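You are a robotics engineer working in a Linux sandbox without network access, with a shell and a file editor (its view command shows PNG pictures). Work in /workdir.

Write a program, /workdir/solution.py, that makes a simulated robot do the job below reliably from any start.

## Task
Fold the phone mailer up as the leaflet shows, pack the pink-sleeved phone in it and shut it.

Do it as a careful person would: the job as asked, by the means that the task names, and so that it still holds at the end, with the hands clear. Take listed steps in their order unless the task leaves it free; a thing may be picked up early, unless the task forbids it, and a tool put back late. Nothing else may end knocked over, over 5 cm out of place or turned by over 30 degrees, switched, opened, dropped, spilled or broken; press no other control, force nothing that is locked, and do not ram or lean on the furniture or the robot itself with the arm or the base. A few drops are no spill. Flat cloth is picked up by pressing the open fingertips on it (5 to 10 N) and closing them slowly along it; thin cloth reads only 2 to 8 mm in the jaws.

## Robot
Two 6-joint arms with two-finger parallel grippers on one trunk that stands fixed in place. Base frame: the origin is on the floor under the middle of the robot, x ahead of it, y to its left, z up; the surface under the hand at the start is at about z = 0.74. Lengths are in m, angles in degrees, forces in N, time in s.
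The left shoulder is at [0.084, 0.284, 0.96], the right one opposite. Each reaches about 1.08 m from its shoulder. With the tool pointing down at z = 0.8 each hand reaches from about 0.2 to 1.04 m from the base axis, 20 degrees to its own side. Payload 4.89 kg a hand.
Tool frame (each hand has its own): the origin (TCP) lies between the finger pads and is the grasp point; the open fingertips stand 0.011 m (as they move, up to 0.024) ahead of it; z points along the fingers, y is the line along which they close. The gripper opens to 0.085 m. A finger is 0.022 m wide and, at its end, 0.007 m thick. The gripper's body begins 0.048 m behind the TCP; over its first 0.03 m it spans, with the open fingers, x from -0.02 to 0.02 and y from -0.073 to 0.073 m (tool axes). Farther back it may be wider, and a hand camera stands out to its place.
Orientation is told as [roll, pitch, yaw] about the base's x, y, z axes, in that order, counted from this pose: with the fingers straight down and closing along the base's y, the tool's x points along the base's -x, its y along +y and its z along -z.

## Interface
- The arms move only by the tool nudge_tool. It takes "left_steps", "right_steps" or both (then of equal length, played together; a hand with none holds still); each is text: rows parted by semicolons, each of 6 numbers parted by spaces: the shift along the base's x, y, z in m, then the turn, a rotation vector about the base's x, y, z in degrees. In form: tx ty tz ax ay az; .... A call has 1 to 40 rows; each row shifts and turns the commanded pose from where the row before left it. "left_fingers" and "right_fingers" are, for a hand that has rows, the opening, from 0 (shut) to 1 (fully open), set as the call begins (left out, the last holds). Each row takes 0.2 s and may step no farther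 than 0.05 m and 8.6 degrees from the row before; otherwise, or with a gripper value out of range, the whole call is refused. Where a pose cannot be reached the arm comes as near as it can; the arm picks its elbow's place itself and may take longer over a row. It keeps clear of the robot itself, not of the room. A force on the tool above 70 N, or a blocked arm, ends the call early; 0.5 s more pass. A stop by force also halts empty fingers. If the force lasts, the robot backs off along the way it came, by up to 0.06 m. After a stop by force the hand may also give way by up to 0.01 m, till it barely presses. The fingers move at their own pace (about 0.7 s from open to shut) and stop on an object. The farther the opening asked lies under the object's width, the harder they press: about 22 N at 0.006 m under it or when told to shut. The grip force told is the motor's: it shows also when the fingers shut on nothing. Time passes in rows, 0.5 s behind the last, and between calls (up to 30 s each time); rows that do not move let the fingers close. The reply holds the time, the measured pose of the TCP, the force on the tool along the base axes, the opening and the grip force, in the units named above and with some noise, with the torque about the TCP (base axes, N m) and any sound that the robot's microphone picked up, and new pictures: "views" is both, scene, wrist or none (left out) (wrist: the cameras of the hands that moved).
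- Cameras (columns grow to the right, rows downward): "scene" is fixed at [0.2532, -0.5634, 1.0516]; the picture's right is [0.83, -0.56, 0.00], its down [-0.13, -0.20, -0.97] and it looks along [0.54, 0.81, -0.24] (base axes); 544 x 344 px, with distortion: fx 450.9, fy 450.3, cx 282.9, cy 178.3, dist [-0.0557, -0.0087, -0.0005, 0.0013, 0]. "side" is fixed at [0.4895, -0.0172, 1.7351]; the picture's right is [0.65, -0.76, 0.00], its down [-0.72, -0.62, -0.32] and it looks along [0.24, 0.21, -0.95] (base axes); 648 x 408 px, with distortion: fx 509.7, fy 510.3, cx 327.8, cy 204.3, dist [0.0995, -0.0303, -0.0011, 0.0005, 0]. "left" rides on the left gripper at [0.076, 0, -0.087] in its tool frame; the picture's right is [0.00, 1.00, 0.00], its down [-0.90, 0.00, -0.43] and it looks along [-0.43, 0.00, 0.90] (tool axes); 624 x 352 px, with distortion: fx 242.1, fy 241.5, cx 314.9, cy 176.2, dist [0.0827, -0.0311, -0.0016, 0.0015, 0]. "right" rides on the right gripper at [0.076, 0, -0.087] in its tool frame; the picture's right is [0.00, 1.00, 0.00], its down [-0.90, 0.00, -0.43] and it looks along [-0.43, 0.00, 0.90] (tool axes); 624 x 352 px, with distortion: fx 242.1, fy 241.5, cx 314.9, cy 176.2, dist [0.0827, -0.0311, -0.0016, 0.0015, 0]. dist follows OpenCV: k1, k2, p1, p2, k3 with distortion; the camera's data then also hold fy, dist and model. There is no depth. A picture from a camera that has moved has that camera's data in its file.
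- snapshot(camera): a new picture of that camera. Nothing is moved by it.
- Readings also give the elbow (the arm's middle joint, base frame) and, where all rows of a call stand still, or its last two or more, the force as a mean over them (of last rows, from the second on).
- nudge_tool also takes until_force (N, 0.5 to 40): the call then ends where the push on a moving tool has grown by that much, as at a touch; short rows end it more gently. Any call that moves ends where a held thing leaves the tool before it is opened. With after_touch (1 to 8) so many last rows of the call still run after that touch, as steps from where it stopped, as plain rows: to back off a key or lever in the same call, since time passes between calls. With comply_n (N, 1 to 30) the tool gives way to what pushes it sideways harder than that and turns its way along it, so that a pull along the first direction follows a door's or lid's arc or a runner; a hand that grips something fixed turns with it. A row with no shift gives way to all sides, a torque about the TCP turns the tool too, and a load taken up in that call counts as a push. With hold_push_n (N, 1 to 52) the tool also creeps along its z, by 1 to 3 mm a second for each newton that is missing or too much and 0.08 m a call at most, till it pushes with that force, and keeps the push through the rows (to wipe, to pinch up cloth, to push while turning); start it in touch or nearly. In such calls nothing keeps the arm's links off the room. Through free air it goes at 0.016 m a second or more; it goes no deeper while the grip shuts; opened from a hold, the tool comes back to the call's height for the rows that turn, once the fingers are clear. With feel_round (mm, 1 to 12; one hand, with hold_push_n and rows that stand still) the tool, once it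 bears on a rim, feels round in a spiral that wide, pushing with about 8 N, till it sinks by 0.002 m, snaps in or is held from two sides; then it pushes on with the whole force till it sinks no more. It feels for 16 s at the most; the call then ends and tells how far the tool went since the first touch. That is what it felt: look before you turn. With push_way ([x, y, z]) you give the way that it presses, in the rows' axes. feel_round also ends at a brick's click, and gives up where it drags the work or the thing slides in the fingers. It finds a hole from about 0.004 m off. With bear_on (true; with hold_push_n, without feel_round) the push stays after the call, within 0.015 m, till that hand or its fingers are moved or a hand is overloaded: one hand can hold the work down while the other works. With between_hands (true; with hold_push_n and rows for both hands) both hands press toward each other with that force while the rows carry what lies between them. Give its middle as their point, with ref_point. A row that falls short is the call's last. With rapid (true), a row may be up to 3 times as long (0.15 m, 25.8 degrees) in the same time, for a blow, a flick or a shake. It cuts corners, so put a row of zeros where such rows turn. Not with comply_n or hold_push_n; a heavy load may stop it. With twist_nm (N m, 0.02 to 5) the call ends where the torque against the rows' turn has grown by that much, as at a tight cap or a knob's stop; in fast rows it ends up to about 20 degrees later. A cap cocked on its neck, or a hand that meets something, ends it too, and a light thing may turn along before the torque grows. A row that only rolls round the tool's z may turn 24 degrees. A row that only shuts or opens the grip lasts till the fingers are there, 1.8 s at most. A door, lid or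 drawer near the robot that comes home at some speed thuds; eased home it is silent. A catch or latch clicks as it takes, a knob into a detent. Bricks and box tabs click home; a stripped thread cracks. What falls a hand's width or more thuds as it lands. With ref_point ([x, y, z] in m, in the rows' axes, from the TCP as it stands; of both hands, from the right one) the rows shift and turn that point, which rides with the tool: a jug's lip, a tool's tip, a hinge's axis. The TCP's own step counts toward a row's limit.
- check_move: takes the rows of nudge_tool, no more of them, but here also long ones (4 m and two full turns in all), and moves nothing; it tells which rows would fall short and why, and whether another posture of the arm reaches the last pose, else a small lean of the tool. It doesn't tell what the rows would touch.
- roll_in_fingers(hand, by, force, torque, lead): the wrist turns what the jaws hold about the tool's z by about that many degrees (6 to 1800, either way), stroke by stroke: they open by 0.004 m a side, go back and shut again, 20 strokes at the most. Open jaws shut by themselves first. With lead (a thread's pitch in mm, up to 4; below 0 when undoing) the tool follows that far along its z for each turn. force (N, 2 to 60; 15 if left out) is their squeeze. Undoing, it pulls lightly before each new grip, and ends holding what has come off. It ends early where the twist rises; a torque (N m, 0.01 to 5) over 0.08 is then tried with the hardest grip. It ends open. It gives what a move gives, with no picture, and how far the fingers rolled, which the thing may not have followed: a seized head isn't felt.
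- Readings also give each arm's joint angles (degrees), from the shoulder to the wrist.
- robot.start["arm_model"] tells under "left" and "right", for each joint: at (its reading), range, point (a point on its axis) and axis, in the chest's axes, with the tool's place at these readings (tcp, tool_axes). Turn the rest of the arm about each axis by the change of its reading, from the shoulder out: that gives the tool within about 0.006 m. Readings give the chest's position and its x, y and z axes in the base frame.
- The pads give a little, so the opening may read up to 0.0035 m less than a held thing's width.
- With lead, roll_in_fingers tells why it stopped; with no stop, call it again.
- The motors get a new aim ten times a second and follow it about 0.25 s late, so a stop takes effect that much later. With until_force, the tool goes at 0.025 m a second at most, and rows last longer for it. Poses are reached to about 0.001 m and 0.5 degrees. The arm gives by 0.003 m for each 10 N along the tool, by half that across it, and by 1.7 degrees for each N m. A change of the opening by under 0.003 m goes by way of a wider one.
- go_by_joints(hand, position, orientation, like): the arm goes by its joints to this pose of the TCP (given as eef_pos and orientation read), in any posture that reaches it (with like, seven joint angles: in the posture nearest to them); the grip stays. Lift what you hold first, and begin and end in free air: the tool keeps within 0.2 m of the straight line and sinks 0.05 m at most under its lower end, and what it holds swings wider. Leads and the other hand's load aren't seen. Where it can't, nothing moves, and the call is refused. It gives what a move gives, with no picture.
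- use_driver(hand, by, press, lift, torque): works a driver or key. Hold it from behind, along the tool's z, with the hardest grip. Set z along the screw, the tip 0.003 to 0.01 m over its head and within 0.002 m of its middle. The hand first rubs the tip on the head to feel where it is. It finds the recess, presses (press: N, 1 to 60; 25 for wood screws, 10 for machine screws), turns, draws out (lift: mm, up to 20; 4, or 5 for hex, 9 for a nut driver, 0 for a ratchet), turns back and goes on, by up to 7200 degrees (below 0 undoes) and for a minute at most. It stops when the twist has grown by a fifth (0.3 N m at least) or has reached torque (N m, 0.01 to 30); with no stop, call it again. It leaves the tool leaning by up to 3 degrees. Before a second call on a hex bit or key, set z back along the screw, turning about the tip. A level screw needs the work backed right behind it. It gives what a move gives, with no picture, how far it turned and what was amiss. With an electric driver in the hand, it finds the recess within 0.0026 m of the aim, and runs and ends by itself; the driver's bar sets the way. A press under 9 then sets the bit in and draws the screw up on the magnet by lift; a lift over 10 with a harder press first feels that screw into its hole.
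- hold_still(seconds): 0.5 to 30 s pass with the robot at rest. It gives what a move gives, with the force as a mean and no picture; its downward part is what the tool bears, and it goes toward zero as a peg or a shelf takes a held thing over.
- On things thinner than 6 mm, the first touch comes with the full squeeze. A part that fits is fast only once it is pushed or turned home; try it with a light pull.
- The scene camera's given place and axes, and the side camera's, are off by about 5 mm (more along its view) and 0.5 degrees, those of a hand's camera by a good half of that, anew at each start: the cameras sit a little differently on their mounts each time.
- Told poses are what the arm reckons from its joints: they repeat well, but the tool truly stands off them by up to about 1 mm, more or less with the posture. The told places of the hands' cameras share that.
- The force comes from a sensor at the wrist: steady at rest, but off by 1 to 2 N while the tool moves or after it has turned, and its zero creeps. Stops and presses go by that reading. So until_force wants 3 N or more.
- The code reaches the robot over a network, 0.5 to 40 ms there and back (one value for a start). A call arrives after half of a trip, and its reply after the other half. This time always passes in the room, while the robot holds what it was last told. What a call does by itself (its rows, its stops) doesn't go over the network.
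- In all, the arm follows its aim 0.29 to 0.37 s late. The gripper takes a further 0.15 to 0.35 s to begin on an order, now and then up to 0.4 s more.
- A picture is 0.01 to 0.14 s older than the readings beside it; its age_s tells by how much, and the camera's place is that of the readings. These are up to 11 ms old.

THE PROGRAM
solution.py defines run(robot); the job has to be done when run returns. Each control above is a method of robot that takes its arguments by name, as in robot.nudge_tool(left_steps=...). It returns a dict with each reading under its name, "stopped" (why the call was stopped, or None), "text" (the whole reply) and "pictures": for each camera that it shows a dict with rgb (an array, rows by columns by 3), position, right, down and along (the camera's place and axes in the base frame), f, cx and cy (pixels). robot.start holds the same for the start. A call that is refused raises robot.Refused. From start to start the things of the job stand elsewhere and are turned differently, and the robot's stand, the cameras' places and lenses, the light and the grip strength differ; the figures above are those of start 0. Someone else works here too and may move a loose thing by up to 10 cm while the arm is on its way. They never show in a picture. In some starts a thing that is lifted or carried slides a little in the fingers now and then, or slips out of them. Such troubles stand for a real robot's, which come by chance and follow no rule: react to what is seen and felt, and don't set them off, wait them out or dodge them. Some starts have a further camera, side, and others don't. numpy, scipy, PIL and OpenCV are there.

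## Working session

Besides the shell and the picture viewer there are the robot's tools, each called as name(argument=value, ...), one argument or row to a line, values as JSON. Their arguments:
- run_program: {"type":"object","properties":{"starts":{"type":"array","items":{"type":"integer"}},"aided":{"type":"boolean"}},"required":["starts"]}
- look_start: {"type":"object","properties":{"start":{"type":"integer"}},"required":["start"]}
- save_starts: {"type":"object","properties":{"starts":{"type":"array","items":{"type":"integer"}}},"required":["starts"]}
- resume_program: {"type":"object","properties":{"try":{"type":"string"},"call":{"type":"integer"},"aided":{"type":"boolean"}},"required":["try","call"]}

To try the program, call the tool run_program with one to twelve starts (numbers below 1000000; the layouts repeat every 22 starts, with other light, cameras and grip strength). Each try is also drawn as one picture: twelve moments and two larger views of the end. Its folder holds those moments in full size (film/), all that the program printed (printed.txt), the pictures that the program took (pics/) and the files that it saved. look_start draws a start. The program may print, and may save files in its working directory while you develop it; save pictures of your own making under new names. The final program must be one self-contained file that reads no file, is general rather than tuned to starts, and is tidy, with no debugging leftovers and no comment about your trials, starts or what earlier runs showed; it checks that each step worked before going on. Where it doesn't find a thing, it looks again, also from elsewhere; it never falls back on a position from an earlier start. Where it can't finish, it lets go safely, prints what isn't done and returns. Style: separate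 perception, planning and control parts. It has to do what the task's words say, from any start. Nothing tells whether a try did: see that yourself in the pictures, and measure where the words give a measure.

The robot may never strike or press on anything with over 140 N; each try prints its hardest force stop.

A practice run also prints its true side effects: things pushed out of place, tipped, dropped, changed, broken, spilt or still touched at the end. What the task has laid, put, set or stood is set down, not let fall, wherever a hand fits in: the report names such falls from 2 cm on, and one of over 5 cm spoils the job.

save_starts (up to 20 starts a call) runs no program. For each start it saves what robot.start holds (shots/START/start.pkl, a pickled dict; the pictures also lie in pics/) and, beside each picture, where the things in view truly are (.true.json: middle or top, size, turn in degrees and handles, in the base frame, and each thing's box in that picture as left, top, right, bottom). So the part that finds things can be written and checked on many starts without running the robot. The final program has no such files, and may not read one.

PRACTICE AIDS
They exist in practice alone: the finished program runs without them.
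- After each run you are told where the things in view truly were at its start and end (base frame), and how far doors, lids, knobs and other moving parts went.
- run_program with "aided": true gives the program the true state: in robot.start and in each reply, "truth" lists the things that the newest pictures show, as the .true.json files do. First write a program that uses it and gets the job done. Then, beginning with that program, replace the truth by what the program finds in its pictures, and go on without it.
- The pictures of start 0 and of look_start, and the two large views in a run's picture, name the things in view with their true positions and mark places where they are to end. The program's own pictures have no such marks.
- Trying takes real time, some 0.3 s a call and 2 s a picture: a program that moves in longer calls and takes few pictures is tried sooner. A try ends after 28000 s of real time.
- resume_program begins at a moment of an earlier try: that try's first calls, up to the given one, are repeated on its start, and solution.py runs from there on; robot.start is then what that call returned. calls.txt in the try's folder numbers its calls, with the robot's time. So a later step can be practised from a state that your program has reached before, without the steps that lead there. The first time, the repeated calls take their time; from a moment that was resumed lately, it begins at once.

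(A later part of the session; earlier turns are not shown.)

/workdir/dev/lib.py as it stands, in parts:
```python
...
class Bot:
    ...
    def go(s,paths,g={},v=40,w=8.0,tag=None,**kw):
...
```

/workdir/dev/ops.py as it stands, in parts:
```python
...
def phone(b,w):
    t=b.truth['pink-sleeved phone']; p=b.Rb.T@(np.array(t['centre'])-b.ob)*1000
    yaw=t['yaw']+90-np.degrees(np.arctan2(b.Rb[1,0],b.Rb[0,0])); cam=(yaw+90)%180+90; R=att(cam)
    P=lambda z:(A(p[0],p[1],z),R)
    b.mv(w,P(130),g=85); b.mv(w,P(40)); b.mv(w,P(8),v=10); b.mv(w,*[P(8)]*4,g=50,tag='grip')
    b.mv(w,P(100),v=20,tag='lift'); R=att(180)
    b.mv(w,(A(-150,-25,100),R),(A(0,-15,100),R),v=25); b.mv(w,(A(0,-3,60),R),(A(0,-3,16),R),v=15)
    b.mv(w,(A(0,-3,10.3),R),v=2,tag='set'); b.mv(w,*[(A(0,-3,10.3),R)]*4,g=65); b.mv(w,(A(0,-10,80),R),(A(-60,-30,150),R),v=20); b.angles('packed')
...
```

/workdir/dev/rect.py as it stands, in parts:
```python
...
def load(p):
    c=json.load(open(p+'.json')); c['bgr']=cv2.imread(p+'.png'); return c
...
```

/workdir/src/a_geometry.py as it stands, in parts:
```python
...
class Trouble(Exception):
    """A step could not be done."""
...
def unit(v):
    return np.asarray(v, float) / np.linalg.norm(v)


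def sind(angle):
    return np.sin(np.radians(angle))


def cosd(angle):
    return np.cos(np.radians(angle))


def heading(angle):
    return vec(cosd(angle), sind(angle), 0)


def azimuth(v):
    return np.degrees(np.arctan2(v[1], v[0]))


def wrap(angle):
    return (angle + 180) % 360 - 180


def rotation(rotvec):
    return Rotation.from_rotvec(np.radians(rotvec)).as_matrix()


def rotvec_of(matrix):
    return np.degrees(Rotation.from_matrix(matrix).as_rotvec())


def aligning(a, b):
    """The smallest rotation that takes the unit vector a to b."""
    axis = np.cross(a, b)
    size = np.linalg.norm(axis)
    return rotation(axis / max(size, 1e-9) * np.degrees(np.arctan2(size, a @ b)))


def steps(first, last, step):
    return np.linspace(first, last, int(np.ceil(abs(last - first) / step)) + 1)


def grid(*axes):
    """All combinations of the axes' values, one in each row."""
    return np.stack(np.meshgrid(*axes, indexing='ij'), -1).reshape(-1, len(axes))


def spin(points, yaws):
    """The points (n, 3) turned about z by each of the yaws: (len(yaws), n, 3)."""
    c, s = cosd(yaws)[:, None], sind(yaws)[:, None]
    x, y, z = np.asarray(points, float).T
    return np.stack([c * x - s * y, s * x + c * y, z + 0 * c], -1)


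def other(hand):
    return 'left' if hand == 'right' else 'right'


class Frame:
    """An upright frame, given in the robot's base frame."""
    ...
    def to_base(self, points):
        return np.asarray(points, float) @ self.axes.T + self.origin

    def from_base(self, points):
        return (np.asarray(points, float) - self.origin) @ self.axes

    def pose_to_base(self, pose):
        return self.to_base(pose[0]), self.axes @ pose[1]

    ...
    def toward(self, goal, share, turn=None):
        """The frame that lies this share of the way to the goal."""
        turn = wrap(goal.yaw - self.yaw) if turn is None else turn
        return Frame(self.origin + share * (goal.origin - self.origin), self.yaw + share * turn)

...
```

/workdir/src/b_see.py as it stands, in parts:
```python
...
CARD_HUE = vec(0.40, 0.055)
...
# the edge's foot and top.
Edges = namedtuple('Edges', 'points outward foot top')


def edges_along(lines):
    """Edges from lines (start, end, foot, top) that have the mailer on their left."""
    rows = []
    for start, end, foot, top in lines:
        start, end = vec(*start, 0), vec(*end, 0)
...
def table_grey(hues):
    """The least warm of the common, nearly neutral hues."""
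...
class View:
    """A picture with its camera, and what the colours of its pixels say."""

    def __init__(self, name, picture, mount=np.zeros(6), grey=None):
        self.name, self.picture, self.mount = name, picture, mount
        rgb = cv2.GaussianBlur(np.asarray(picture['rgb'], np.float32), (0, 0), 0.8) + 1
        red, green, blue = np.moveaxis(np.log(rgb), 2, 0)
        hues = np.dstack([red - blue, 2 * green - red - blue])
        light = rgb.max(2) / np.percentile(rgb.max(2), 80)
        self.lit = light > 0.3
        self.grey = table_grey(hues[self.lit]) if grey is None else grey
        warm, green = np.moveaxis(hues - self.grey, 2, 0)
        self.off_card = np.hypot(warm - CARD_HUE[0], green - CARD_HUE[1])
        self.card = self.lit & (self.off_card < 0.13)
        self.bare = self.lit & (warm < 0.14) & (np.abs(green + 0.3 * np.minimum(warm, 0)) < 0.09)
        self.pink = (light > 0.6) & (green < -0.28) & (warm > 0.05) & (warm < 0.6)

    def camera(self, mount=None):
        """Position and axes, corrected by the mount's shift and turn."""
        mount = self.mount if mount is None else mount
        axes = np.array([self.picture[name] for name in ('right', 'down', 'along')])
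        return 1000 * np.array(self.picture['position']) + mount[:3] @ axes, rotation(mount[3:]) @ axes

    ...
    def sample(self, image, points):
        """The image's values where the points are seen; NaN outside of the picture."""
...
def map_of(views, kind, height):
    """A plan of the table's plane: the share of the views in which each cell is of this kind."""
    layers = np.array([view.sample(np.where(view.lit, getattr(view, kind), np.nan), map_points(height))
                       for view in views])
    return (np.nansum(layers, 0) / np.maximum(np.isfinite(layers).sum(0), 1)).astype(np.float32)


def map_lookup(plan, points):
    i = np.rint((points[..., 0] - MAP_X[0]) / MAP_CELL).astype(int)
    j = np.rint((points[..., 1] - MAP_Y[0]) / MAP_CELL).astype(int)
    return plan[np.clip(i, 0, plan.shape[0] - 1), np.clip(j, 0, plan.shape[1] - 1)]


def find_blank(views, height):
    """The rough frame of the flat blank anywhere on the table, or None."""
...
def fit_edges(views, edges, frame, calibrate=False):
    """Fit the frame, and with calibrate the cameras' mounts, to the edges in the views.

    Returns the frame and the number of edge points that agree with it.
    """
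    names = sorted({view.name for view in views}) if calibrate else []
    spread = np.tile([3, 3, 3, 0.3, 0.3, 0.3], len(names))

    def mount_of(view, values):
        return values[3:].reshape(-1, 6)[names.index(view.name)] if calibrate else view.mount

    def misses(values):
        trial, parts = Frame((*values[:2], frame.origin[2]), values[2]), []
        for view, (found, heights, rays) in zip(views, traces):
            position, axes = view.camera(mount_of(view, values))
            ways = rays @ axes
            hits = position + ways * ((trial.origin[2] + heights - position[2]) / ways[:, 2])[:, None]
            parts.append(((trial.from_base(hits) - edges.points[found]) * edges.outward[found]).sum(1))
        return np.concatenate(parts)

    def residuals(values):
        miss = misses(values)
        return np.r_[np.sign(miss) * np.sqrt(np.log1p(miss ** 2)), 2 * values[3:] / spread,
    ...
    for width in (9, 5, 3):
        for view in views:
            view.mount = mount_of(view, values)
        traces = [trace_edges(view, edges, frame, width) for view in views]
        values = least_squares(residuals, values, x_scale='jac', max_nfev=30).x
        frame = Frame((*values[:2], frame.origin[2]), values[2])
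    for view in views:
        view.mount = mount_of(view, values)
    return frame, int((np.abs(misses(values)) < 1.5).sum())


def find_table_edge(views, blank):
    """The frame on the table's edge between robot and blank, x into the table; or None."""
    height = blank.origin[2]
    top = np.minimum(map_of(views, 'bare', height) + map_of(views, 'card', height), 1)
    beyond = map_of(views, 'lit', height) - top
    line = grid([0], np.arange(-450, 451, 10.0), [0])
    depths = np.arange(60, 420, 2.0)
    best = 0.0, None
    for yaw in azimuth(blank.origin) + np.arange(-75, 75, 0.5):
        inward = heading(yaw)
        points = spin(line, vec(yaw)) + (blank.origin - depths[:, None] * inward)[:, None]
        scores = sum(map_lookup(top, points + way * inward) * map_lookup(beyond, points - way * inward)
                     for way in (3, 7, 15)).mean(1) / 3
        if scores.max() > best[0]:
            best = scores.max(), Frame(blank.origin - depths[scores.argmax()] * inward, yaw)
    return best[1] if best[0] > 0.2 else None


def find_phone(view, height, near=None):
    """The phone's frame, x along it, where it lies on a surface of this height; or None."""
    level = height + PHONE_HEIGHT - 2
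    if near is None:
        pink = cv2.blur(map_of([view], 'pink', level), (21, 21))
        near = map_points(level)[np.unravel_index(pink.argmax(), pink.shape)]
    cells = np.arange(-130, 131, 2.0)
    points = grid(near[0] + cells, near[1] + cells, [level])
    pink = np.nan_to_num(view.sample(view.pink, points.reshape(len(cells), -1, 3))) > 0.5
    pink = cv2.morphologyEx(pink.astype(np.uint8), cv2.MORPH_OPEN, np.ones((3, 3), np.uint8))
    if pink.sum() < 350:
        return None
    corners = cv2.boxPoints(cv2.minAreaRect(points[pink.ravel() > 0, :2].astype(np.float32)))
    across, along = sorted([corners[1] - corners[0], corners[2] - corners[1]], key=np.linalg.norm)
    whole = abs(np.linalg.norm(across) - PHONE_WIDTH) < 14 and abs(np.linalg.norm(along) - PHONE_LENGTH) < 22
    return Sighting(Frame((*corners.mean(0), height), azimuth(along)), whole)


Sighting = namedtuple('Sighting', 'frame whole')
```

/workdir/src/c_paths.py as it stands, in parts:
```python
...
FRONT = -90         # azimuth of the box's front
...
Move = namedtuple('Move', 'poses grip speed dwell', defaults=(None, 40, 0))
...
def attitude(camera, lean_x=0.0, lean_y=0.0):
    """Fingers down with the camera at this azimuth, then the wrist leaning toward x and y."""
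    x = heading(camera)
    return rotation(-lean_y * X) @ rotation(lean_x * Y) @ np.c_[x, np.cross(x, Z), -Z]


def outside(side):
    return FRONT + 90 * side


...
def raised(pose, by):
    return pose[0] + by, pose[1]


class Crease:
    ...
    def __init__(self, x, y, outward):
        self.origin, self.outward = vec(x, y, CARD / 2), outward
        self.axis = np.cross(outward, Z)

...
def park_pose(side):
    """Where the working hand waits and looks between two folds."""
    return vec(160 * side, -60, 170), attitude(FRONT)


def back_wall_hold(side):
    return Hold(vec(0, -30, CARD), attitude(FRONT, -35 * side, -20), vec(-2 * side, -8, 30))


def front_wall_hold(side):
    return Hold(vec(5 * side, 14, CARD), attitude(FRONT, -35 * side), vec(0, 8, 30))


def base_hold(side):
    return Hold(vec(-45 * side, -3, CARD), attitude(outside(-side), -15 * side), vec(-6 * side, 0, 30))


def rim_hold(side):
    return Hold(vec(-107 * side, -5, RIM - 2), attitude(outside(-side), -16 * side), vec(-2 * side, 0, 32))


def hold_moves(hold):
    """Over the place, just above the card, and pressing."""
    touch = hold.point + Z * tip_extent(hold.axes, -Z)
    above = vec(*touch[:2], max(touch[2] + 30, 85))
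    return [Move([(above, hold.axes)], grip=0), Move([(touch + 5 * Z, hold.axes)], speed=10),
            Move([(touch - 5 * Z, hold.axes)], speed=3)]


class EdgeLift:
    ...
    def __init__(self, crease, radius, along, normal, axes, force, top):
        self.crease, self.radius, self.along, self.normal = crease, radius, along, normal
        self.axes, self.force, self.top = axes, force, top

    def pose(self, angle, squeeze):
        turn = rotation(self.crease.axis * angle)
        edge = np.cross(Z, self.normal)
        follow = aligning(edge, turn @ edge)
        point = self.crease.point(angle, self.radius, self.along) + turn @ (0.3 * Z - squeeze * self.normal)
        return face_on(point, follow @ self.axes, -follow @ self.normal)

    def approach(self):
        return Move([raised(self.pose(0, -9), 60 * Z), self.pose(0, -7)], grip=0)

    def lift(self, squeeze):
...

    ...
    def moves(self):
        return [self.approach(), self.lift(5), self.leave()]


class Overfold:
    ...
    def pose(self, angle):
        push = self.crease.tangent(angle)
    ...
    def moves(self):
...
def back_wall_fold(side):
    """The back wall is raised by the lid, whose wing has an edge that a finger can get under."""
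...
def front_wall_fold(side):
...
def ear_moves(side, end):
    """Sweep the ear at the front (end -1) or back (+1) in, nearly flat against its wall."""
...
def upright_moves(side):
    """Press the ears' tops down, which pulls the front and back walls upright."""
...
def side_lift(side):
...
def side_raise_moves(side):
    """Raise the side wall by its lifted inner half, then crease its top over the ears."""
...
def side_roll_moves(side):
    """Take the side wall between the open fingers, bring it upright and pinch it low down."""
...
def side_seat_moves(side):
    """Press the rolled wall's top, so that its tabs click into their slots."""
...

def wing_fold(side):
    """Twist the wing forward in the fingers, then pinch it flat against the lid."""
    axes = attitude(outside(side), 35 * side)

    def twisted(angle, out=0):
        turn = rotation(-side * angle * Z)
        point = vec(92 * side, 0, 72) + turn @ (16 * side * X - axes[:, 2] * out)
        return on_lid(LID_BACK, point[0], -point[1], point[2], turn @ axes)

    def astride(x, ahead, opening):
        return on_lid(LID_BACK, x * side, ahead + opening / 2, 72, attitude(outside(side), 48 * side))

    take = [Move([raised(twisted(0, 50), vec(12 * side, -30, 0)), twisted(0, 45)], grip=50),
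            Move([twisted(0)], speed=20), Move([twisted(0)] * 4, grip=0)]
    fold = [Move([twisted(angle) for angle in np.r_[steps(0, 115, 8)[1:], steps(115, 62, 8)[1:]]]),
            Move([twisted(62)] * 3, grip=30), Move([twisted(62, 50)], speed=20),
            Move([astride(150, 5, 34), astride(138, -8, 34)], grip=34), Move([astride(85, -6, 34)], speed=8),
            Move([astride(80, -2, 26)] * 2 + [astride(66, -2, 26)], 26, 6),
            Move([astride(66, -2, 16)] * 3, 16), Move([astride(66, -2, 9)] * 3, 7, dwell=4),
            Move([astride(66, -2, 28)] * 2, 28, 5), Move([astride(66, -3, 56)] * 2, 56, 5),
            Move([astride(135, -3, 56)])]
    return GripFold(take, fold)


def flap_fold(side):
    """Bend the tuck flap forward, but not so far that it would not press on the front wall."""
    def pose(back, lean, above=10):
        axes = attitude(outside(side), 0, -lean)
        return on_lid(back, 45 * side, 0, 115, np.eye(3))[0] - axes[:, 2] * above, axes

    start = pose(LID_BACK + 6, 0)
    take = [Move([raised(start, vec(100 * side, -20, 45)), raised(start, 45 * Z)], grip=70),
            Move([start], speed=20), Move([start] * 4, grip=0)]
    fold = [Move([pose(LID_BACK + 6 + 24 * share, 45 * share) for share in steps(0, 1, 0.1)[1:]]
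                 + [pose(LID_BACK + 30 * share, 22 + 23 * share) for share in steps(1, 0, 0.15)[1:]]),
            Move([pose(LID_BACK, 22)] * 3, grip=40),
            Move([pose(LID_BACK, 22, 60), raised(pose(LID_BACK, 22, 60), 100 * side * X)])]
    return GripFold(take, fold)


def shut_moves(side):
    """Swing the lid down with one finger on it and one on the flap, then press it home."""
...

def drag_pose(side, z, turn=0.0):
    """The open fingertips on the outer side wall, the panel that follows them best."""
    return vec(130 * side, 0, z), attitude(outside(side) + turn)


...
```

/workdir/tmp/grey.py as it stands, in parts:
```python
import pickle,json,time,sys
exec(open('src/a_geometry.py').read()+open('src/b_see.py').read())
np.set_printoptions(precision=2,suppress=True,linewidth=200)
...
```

```bash
cd /workdir; python3 - <<'E'
import re
p='src/b_see.py'; s=open(p).read()
s=s.replace('''Edges = namedtuple('Edges', 'points outward foot top')
''','''Edges = namedtuple('Edges', 'points outward foot top')
# The frame on the table's near edge, the y at which the table begins and ends
# in that frame, and a map of where it is bare.
Table = namedtuple('Table', 'edge first last bare')
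# The phone's frame, x along it, and whether all of it was seen.
Sighting = namedtuple('Sighting', 'frame whole')
''')
s=s.replace('''

Sighting = namedtuple('Sighting', 'frame whole')
''','\n') if s.count("Sighting = namedtuple")==2 and False else s
i=s.rindex("Sighting = namedtuple"); s=s[:i].rstrip()+'\n\n\n'
old=s[s.index("    def __init__(self, name, picture, mount"):s.index("    def camera(self")]
new='''    def __init__(self, name, picture, mount, grey=None):
        self.name, self.picture, self.mount = name, picture, mount
        rgb = cv2.GaussianBlur(np.asarray(picture['rgb'], np.float32), (0, 0), 0.8) + 1
        red, green, blue = np.moveaxis(np.log(rgb), 2, 0)
        self.hues = np.dstack([red - blue, 2 * green - red - blue])
        self.light = rgb.max(2) / np.percentile(rgb.max(2), 80)
        self.lit = self.light > 0.3
        self.classify(table_grey(self.hues[self.lit]) if grey is None else grey)

    def classify(self, grey):
        self.grey = grey
        warm, green = np.moveaxis(self.hues - grey, 2, 0)
        self.off_card = np.hypot(warm - CARD_HUE[0], green - CARD_HUE[1])
        self.card = self.lit & (self.off_card < 0.13)
        self.bare = self.lit & (warm < 0.14) & (np.abs(green + 0.3 * np.minimum(warm, 0)) < 0.09)
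        self.pink = (self.light > 0.6) & (green < -0.28) & (warm > 0.05) & (warm < 0.6)

    def balance(self, blank):
        """Take the camera's colour cast from the flat blank; False if too little of it shows."""
        points = blank.to_base(grid(steps(-130, 130, 10), steps(-90, 200, 10), [CARD]))
        hues = np.array([self.sample(np.where(self.lit, self.hues[..., i], np.nan), points) for i in (0, 1)])
        if np.isfinite(hues).mean() < 0.25:
            return False
        self.classify(np.nanmedian(hues, 1) - CARD_HUE)
        return True

'''
s=s.replace(old,new)
s=s.replace('''    Returns the frame and the number of edge points that agree with it.''','''    Returns the frame and, for each view, the number of edge points that agree with it.''')
s=s.replace('''        return np.concatenate(parts)

    def residuals(values):
        miss = misses(values)''','''        return parts

    def residuals(values):
        miss = np.concatenate(misses(values))''')
s=s.replace("return frame, int((np.abs(misses(values)) < 1.5).sum())","return frame, [int((np.abs(miss) < 1.5).sum()) for miss in misses(values)]")
old=s[s.index("def find_table_edge"):s.index("def find_phone")]
new='''def find_table(views, blank):
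    """The table with its edge between robot and blank, or None."""
    height = blank.origin[2]
    bare = map_of(views, 'bare', height)
    top = np.minimum(bare + map_of(views, 'card', height) + map_of(views, 'pink', height), 1)
    beyond = map_of(views, 'lit', height) - top
    line = grid([0], np.arange(-450, 451, 10.0), [0])
    depths = np.arange(40, 420, 2.0)
    best, edge = 0.2, None
    for yaw in azimuth(blank.origin) + np.arange(-75, 75, 0.5):
        inward = heading(yaw)
        points = spin(line, vec(yaw)) + (blank.origin - depths[:, None] * inward)[:, None]
        scores = sum(map_lookup(top, points + way * inward) * map_lookup(beyond, points - way * inward)
                     for way in (3, 7, 15)).mean(1) / 3
        if scores.max() > best:
            best, edge = scores.max(), Frame(blank.origin - depths[scores.argmax()] * inward, yaw)
    if edge is None:
        return None
    along = np.arange(-1000, 1001, 10.0)
    shares = map_lookup(top, edge.to_base(grid(steps(30, 330, 10), along, [0]))).reshape(-1, len(along))
    off = along[shares.mean(0) < 0.6]
    return Table(edge, max([-1000, *off[off < -220]]), min([1000, *off[off > 220]]), bare)


'''
s=s.replace(old,new)
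open(p,'w').write(s)

p='src/c_paths.py'; s=open(p).read()
s=s.replace('''    return vec(160 * side, -60, 170), attitude(FRONT)

''','''    return vec(160 * side, -60, 170), attitude(FRONT)


def wait_point(side):
    """Where the holding hand waits and turns, while the work is on this side."""
    return vec(-150 * side, -50, 115)


def survey_poses(side):
    """Views of the flat blank from several sides, which tell how the hand's camera sits."""
    return [park_pose(side), (vec(120 * side, -10, 170), attitude(FRONT + 50 * side)),
            (vec(140 * side, 20, 170), attitude(FRONT + 110 * side)),
            (vec(40 * side, -70, 170), attitude(FRONT - 45 * side))]

''')
s=s.replace("raised(self.pose(0, -9), 60 * Z)","raised(self.pose(0, -9), 35 * Z)")
s=s.replace('''def wing_fold(side):
    """Twist the wing forward in the fingers, then pinch it flat against the lid."""
    axes = attitude(outside(side), 35 * side)
''','''def wing_fold(side, flip):
    """Twist the wing forward in the fingers, then pinch it flat against the lid."""
    camera = outside(side) + flip
    axes = attitude(camera, 35 * side)
''')
s=s.replace("72, attitude(outside(side), 48 * side))","72, attitude(camera, 48 * side))")
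s=s.replace("def flap_fold(side):","def flap_fold(side, flip):").replace("axes = attitude(outside(side), 0, -lean)\n        return on_lid","axes = attitude(outside(side) + flip, 0, -lean)\n        return on_lid")
s=s[:s.index("def drag_pose")]+'''def stage_paths(stage, side):
    """The working and the holding hand's paths in one of the four stages, each as a list of variants."""
    folds, holds = [[[Move([park_pose(side)])]]], [base_hold(side)]
    if stage == 0:
        holds += [back_wall_hold(side), front_wall_hold(side)]
        for fold in (back_wall_fold(side), front_wall_fold(side)):
            folds.append([fold.lift.moves() + fold.rise + fold.overfold.moves() + [fold.leave]])
    if stage in (0, 1):
        folds += [[ear_moves(side, end)] for end in (-1, 1)]
    if stage in (1, 2):
        folds += [[upright_moves(side)], [side_lift(side).moves() + side_raise_moves(side)],
                  [side_roll_moves(side)], [side_seat_moves(side)]]
    if stage in (2, 3):
        folds.append([sum(wing_fold(side, flip), []) for flip in (0, 180)])
    if stage == 3:
        holds.append(rim_hold(side))
        folds += [[sum(flap_fold(side, flip), []) for flip in (0, 180)], [shut_moves(side)]]
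    return ([[poses_via(park_pose(side)[0], moves) for moves in fold] for fold in folds],
            [[poses_via(wait_point(side), hold_moves(hold))] for hold in holds])


def poses_via(point, moves):
    """The poses of moves that begin and end at this point."""
    poses = [pose for move in moves for pose in move.poses]
    return [(point, poses[0][1]), *poses, (point, poses[-1][1])]


'''
open(p,'w').write(s)
E
cat > src/d_plan.py <<'E'
# ============================================================================
# Planning: the arms' reach, and where the box is worked on
# ============================================================================

SHOULDERS = {'left': vec(60, 420, 960), 'right': vec(60, -420, 960)}
ROW_TURN = 8.0          # the most that a row turns the tool
TRAVEL_HEIGHT = 240.0   # of the fingertips over the table: above the standing lid
PHONE_ROOM = 80.0       # between the blank's outline and the phone's middle line

# Where the box lies in one stage, on which of its sides the work is, and by which hand.
Station = namedtuple('Station', 'frame side hand')


def arm_state(hand, tips, cameras, ways):
    """The length from shoulder to wrist and the last joint's angle, for fingertips with these x and z axes."""
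    sign = 1 if hand == 'right' else -1
    wrist = tips - 266 * ways - SHOULDERS[hand]
    swing = (np.arctan2(wrist[..., 1], wrist[..., 0])
             - np.arcsin(sign * 134 / np.maximum(np.hypot(wrist[..., 0], wrist[..., 1]), 134)))
    out = np.stack([np.cos(swing), np.sin(swing), 0 * swing], -1)
    link = np.cross(ways, np.cross(Z, out))
    link /= np.linalg.norm(link, axis=-1, keepdims=True)
    joint = wrist - 100 * link
    roll = np.arctan2((np.cross(cameras, link) * ways).sum(-1), -(link * cameras).sum(-1))
    return np.hypot((joint * out).sum(-1), joint[..., 2]), np.degrees(roll)


def penalty(value, easy, limit):
    """Nothing up to the easy value, 25 at the limit and infinite beyond it."""
    return np.where(value > limit, np.inf, 25 * (np.maximum(value - easy, 0) / (limit - easy)) ** 2)


def strains(hand, poses, origins, yaws):
    """How hard it is for the arm to pass these poses with their frame at each place; inf if it cannot."""
    tips, cameras, ways = (spin(part, yaws) for part in zip(*[(p, axes[:, 0], axes[:, 2]) for p, axes in poses]))
    stretch, roll = arm_state(hand, tips + origins[:, None], cameras, ways)
    wraps = (np.abs(np.diff(roll, axis=1)) > 180).any(1)
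    return (penalty(stretch.max(1), 770, 808) + penalty(-stretch.min(1), -300, -230)
            + penalty(np.abs(roll).max(1) + 360 * wraps, 150, 171))


def strain(hand, poses, frame=BASE):
    return strains(hand, poses, frame.origin[None], vec(frame.yaw))[0]


def glide(hand, start, goal, speed):
    """Poses from start to goal, one for each row; the hand rolls the way that its last joint allows."""
    shift, tilt = goal[0] - start[0], rotvec_of(aligning(start[1][:, 2], goal[1][:, 2]))
    roll = azimuth(start[1].T @ rotation(-tilt) @ goal[1][:, 0])
    paths = []
    for turn in (roll, roll - np.copysign(360, roll)):
        rows = max(1, np.linalg.norm(shift) / speed, np.hypot(np.linalg.norm(tilt), turn) / ROW_TURN)
        path = [(start[0] + share * shift, rotation(share * tilt) @ start[1] @ rotation(share * turn * Z))
                for share in np.linspace(0, 1, int(np.ceil(rows - 1e-6)) + 1)]
        points, axes = map(np.array, zip(*path))
        paths.append(path[1:])
        if np.abs(np.diff(arm_state(hand, points, axes[:, :, 0], axes[:, :, 2])[1])).max() < 180:
            return paths[-1]
    return paths[0]


def station_costs(stage, side, hand, origins, yaws, edge):
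    """For each place of the box: the cost of doing a stage there, with this hand on this side."""
    def depth(points):
        return edge.from_base(spin(points, yaws) + origins[:, None])[..., 0].min(1)

    pressed = rim_hold(side) if stage == 3 else base_hold(side)
    facing = np.abs(wrap(yaws + outside(side) - azimuth(SHOULDERS[hand] - SHOULDERS[other(hand)])))
    costs = (penalty(-depth(grid([-105, 105], [-61, 61], [0])), -5, 18 if stage == 3 else 55)
             + penalty(-depth([pressed.point, back_wall_hold(side).point, 60 * Y]), -30, -10)
             + penalty(facing, 55, 80))
    work, hold = stage_paths(stage, side)
    for arm, paths in ((other(hand), hold), (hand, work)):
        hardest = np.zeros(len(costs))
        for variants in paths:
            left = np.isfinite(costs + hardest)
            easiest = np.min([strains(arm, poses, origins[left], yaws[left]) for poses in variants], 0)
            hardest[left] = np.maximum(hardest[left], easiest)
        costs += hardest
    return costs


def cost_at(frame, stations, stage, edge):
    """The cost of this stage and of the following ones at its station, were the box in this frame."""
    return sum(station_costs(later, station.side, station.hand, frame.origin[None], vec(frame.yaw), edge)[0]
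               for later, station in enumerate(stations)
               if later >= stage and station.frame is stations[stage].frame)


def room_for(points, origins, yaws):
    """For each place of the blank: its distance from each of the points."""
    offsets = points[:, :2] - origins[:, None, :2]
    c, s = cosd(yaws)[:, None], sind(yaws)[:, None]
    x, y = np.abs(c * offsets[..., 0] + s * offsets[..., 1]), c * offsets[..., 1] - s * offsets[..., 0]
    return np.min([np.hypot(np.maximum(x - width, 0), np.maximum(np.abs(y - middle) - depth, 0))
                   for width, middle, depth in ((215, 0, 56), (154, 0, 112), (135, 110, 111), (87, 160, 114))], 0)


def phone_line(phone):
    return phone.to_base(grid([-45, 0, 45], [0], [0]))


def plan_stations(blank, table, phone):
    """The four stages' stations.

    Where both arms reach well, the box stays in one place and the hands take
    turns.  Else one arm does all of the work, and turns the box round between
    the stages.
    """
    places = grid(steps(20, 220, 10), np.arange(table.first + 320, table.last - 319, 25), np.arange(0, 360, 10))
    origins = np.r_[[blank.origin], table.edge.to_base(places * (1, 1, 0))]
    yaws = np.r_[blank.yaw, places[:, 2] + table.edge.yaw]
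    crowded = 4 * (room_for(phone_line(phone), origins, yaws).min(1) < PHONE_ROOM)
    costs = {(stage, side, hand): station_costs(stage, side, hand, origins, yaws, table.edge) + crowded
             for stage in range(4) for side in (1, -1) for hand in HANDS}

    def best(costs, start):
        effort = np.linalg.norm(origins - start.origin, axis=1) / 60 + np.abs(wrap(yaws - start.yaw)) / 30
        totals = costs + effort + 2 * (effort > 0)
        return totals.min(), Frame(origins[totals.argmin()], yaws[totals.argmin()])

    plans = []
    for side in (1, -1):
        for hand in HANDS:
            roles = [(side, hand), (-side, other(hand))] * 2
            total, frame = best(sum(costs[(stage, *role)] for stage, role in enumerate(roles)), blank)
            plans.append((total, [Station(frame, *role) for role in roles]))
            total, frame, stations = 60, blank, []
            for stage, (stage_side, _) in enumerate(roles):
                cost, frame = best(costs[stage, stage_side, hand], frame)
                total += cost
                stations.append(Station(frame, stage_side, hand))
            plans.append((total, stations))
    total, stations = min(plans, key=lambda plan: plan[0])
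    if np.isinf(total):
        raise Trouble('there is no place on the table where both arms can work')
    return stations


def plan_drag(blank, goal, edge, hands):
    """A hand and its poses for a stroke that drags the flat blank toward the goal, and where that leads.

    The fingertips press on an outer side wall.  The card lags behind them, so
    they go further than it is to go.
    """
    distance, angle = blank.gap(goal)
    strokes = []
    for shorter in (1, 2, 4):
        end = blank.toward(goal, min(1, 45 / max(angle, 1), 170 / max(distance, 1)) / shorter)
        for side in (1, -1):
            first, last = (frame.to_base(130 * side * X) for frame in (blank, end))
            for camera in (0, 180):
                poses = [(first + 1.15 * share * (last - first),
                          attitude(blank.yaw + camera + 1.35 * share * (end.yaw - blank.yaw)))
                         for share in steps(0, 1, 0.125)]
                tips = np.array([point + way * axes[:, 1] for point, axes in poses for way in (-46, 46)])
                overhang = penalty(-edge.from_base(tips)[:, 0].min(), -20, -4)
                strokes += [(strain(hand, [raised(poses[0], 70 * Z), *poses, raised(poses[-1], 70 * Z)])
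                             + overhang + 10 * shorter + 5 * rank, hand, poses, end)
                            for rank, hand in enumerate(hands)]
    cost, *stroke = min(strokes, key=lambda stroke: stroke[0])
    if np.isinf(cost):
        raise Trouble('the blank cannot be reached')
    return stroke


def plan_carry(box, goal, hands):
    """A hand and its poses on the front wall that take the box toward the goal, and where that leads."""
    carries, short_way = [], wrap(goal.yaw - box.yaw)
    for turn in (short_way, short_way - np.copysign(360, short_way)):
        for reach in (1, 0.5):
            frames = [box.toward(goal, share, turn) for share in np.linspace(0, reach, 25)]
            for camera in (0, 180):
                poses = [frame.pose_to_base((vec(0, -59, 22), attitude(camera))) for frame in frames]
                carries += [(strain(hand, [raised(poses[0], 90 * Z), *poses, raised(poses[-1], 90 * Z)])
                             + abs(turn) / 20 + 20 / reach + 5 * rank, hand, poses, frames[-1])
                            for rank, hand in enumerate(hands)]
    cost, *carry = min(carries, key=lambda carry: carry[0])
    if np.isinf(cost):
        raise Trouble('the box cannot be reached')
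    return carry


def plan_transfer(phone, goal, hands):
    """A hand and its poses for taking the phone and for setting it down at the goal; or None."""
    options = []
    for lean in (0, 15, -15, 30, -30):
        for camera in (0, 180):
            grip = vec(lean * 2 / 3, 0, 8 + 11 * abs(sind(lean))), attitude(camera, lean)
            for turn in (0, 180):
                ends = [frame.pose_to_base(grip) for frame in (phone, Frame(goal.origin, goal.yaw + turn))]
                options += [(sum(strain(hand, [end, raised(end, 85 * Z)]) for end in ends) + abs(lean) / 2
                             + np.linalg.norm(rotvec_of(ends[1][1] @ ends[0][1].T)) / 60 + 5 * rank, hand, *ends)
                            for rank, hand in enumerate(hands)]
    cost, *transfer = min(options, key=lambda option: option[0])
    return transfer if np.isfinite(cost) else None


def swept_places(blank, stations):
    """The origins and yaws that the mailer passes on its way through the stations."""
    frames = [blank.toward(stations[0].frame, share) for share in steps(0, 1, 0.05)]
    if stations[0].frame is not stations[1].frame:
        frames += [Frame(station.frame.origin, yaw) for station in stations for yaw in range(0, 360, 15)]
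    return np.array([frame.origin for frame in frames]), np.array([frame.yaw for frame in frames])


def plan_parking(phone, table, swept, station):
    """A bare place for the phone, out of the mailer's way and in reach; or None."""
    points = table.edge.to_base(grid(steps(70, 330, 20), steps(table.first + 110, table.last - 110, 20), [0]))
    around = grid(steps(-80, 80, 20), steps(-60, 60, 20), [0]) @ table.edge.axes.T
    own = np.abs(phone.from_base(points[:, None] + around))
    own = (own[..., 0] < PHONE_LENGTH / 2 + 30) & (own[..., 1] < PHONE_WIDTH / 2 + 30)
    free = ((map_lookup(table.bare, points[:, None] + around) > 0.45) | own).mean(1) > 0.95
    for point in sorted(points[free], key=lambda point: np.linalg.norm(point - station.frame.origin)):
        place = Frame(point, table.edge.yaw)
        if (room_for(phone_line(place), *swept).min() > PHONE_ROOM + 20
                and min(strain(hand, [place.pose_to_base((85 * Z, attitude(180)))]) for hand in HANDS) < 3
                and plan_transfer(phone, place, HANDS)):
            return place
    return None


def toward_shoulder(hand, point):
    return unit((SHOULDERS[hand] - point) * (1, 1, 0))


def lookout_pose(hand, target, distance, turn=0):
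    """High over the table at this distance from the shoulder, with the camera looking toward the target."""
    back = toward_shoulder(hand, target)
    point = SHOULDERS[hand] - distance * back
    return vec(*point[:2], target[2] + TRAVEL_HEIGHT), attitude(azimuth(back) + turn)


def overlook_pose(hand, target, back=80):
    """The lookout nearest to the target from which the camera has it well in view."""
    distance = np.linalg.norm((SHOULDERS[hand] - target)[:2]) - back
    return lookout_pose(hand, target, np.clip(distance, 400, 820))


def way_round(box, start, goal):
    """The points to pass between start and goal so as to keep clear of the standing lid."""
    def clear(a, b):
        x, y, z = np.linspace(box.from_base(a), box.from_base(b), 40)[3:-3].T
        return not ((np.abs(x) < 205) & (y > -15) & (y < 245) & (z < TRAVEL_HEIGHT - 10)).any()

    level = min(start[2], goal[2]) - box.origin[2]
    ways = [[]]
    for side in (1, -1):
        front, back = (box.to_base(vec(225 * side, y, level)) for y in (-40, 265))
        ways += [[front], [back], [front, back], [back, front]]
    ways = [[start, *way, goal] for way in ways]
    return min(ways, key=lambda way: sum(np.linalg.norm(b - a) + 1000 * (not clear(a, b))
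                                         for a, b in zip(way, way[1:])))[1:-1]


E
cat > dev/tplan.py <<'E'
import pickle,json,time,sys,glob
exec(''.join(open(f'src/{n}.py').read() for n in('a_geometry','b_see','c_paths','d_plan')))
np.set_printoptions(precision=0,suppress=True,linewidth=200)
for s in map(int,sys.argv[1:]):
    st=pickle.load(open(f'shots/{s}/start.pkl','rb')); t0=time.time()
    T={t['name']:t for f in glob.glob(f'shots/{s}/pics/*.true.json') for t in json.load(open(f))['things']}
    p=T['pink-sleeved phone']; P=Frame((*vec(*p['centre'][:2])*1000,740),p['yaw']+90)
    V=[View(n,st['pictures'][n],np.zeros(6)) for n in('left','right','scene')]
    b=find_blank(V,740); [v.balance(b) for v in V]; b=find_blank(V,740); tb=find_table(V,b)
    try: S=plan_stations(b,tb,P)
    except Trouble as e: print(s,e,tb.first,tb.last); continue
    sw=swept_places(b,S); room=room_for(phone_line(P),*sw).min(); park=plan_parking(P,tb,sw,S[3]) if room<PHONE_ROOM else 0
    d=lambda f:'(%.0f %.0f %.0f)'%(*tb.edge.from_base(f.origin)[:2],wrap(f.yaw-tb.edge.yaw))
    print(s,'span',tb.first,tb.last,'blank',d(b),*['%s%+d %s c%.0f'%(x.hand[0],x.side,d(x.frame),cost_at(x.frame,S,i,tb.edge)) for i,x in enumerate(S) if i==0 or x.frame is not S[0].frame],'phone',d(P),'room %.0f'%room,'park',park and d(park),'%.0fs'%(time.time()-t0),flush=True)
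E
(python3 dev/tplan.py 0 1 2 3 4 5 6 7 8 9 10 > tmp/a.txt 2>&1 &  python3 dev/tplan.py 11 12 13 14 15 16 17 18 19 20 21 > tmp/b.txt 2>&1; wait); cat tmp/a.txt tmp/b.txt
```

```text
0 span -600.0 640.0 blank (176 0 -112) l-1 (90 -5 -90) c0 phone (90 363 -53) room 108 park 0 8s
1 span -650.0 590.0 blank (148 -0 -127) r+1 (60 -80 -90) c3 phone (125 269 -141) room 65 park (90 -400 0) 7s
2 span -600.0 650.0 blank (154 -0 -112) r+1 (60 -30 -90) c3 phone (202 353 -164) room 122 park 0 7s
3 span -540.0 680.0 blank (190 0 -75) l-1 (90 -20 -80) c0 phone (124 462 -154) room 239 park 0 6s
4 span -550.0 680.0 blank (142 -0 -93) l-1 (130 -5 -170) c0 l+1 (130 -5 30) c0 l-1 (120 -5 -130) c0 l+1 (140 -30 10) c0 phone (126 387 -61) room 66 park (150 392 0) 4s
5 span -650.0 620.0 blank (140 0 -72) l-1 (60 -105 -90) c5 phone (242 288 145) room 71 park (90 -421 0) 4s
6 span -260.0 710.0 blank (190 -0 -63) r+1 (120 235 0) c0 r-1 (120 235 140) c0 r+1 (130 235 -30) c0 r-1 (130 235 160) c0 phone (143 413 76) room 0 park None 3s
7 span -760.0 510.0 blank (220 0 152) r+1 (90 -165 -100) c0 phone (134 243 156) room 65 park (90 -492 0) 5s
8 span -270.0 630.0 blank (178 -0 -63) r-1 (110 100 -180) c0 r+1 (120 150 -40) c0 r-1 (120 150 150) c0 r+1 (130 275 -50) c0 phone (135 320 19) room 0 park None 4s
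9 span -330.0 640.0 blank (162 -0 -93) l-1 (90 -10 -90) c0 phone (156 319 -168) room 92 park 0 6s
10 span -660.0 580.0 blank (176 -0 -84) l-1 (80 -40 -90) c0 phone (187 262 -21) room 32 park (70 -370 0) 7s
11 span -580.0 740.0 blank (190 0 -107) r+1 (100 140 0) c1 r-1 (110 190 160) c2 r+1 (100 190 -40) c5 r-1 (120 215 150) c7 phone (121 234 148) room 0 park (110 -330 0) 4s
12 span -620.0 610.0 blank (178 -0 -108) l-1 (90 -0 -90) c0 phone (254 278 -68) room 39 park (90 -332 0) 5s
13 span -560.0 680.0 blank (168 0 -76) r+1 (100 10 -90) c0 phone (233 371 -104) room 117 park 0 5s
14 span -650.0 580.0 blank (178 0 -88) r+1 (80 -30 -90) c0 phone (188 300 -111) room 43 park (90 -362 0) 6s
15 span -590.0 660.0 blank (162 0 -75) r+1 (100 -20 -90) c0 phone (297 265 -27) room 59 park (90 -341 0) 9s
16 span -520.0 680.0 blank (150 0 -116) r+1 (60 0 -90) c5 phone (165 418 60) room 157 park 0 7s
17 span -620.0 670.0 blank (166 -0 -80) l-1 (100 25 -90) c0 phone (224 331 171) room 101 park 0 9s
18 span -680.0 560.0 blank (206 -0 -63) l-1 (90 -60 -90) c0 phone (280 231 -132) room 16 park (90 -390 0) 5s
19 span -610.0 630.0 blank (150 0 -64) l-1 (100 -15 -90) c0 phone (205 346 -179) room 133 park 0 7s
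20 span -550.0 700.0 blank (184 -0 -72) l-1 (100 -5 -90) c0 phone (299 281 -170) room 94 park 0 8s
21 span -500.0 570.0 blank (152 -0 -127) r-1 (120 -155 170) c0 r+1 (110 -155 -60) c0 r-1 (120 -155 170) c0 r+1 (120 -155 -50) c0 phone (129 287 -55) room 60 park None 5s
```

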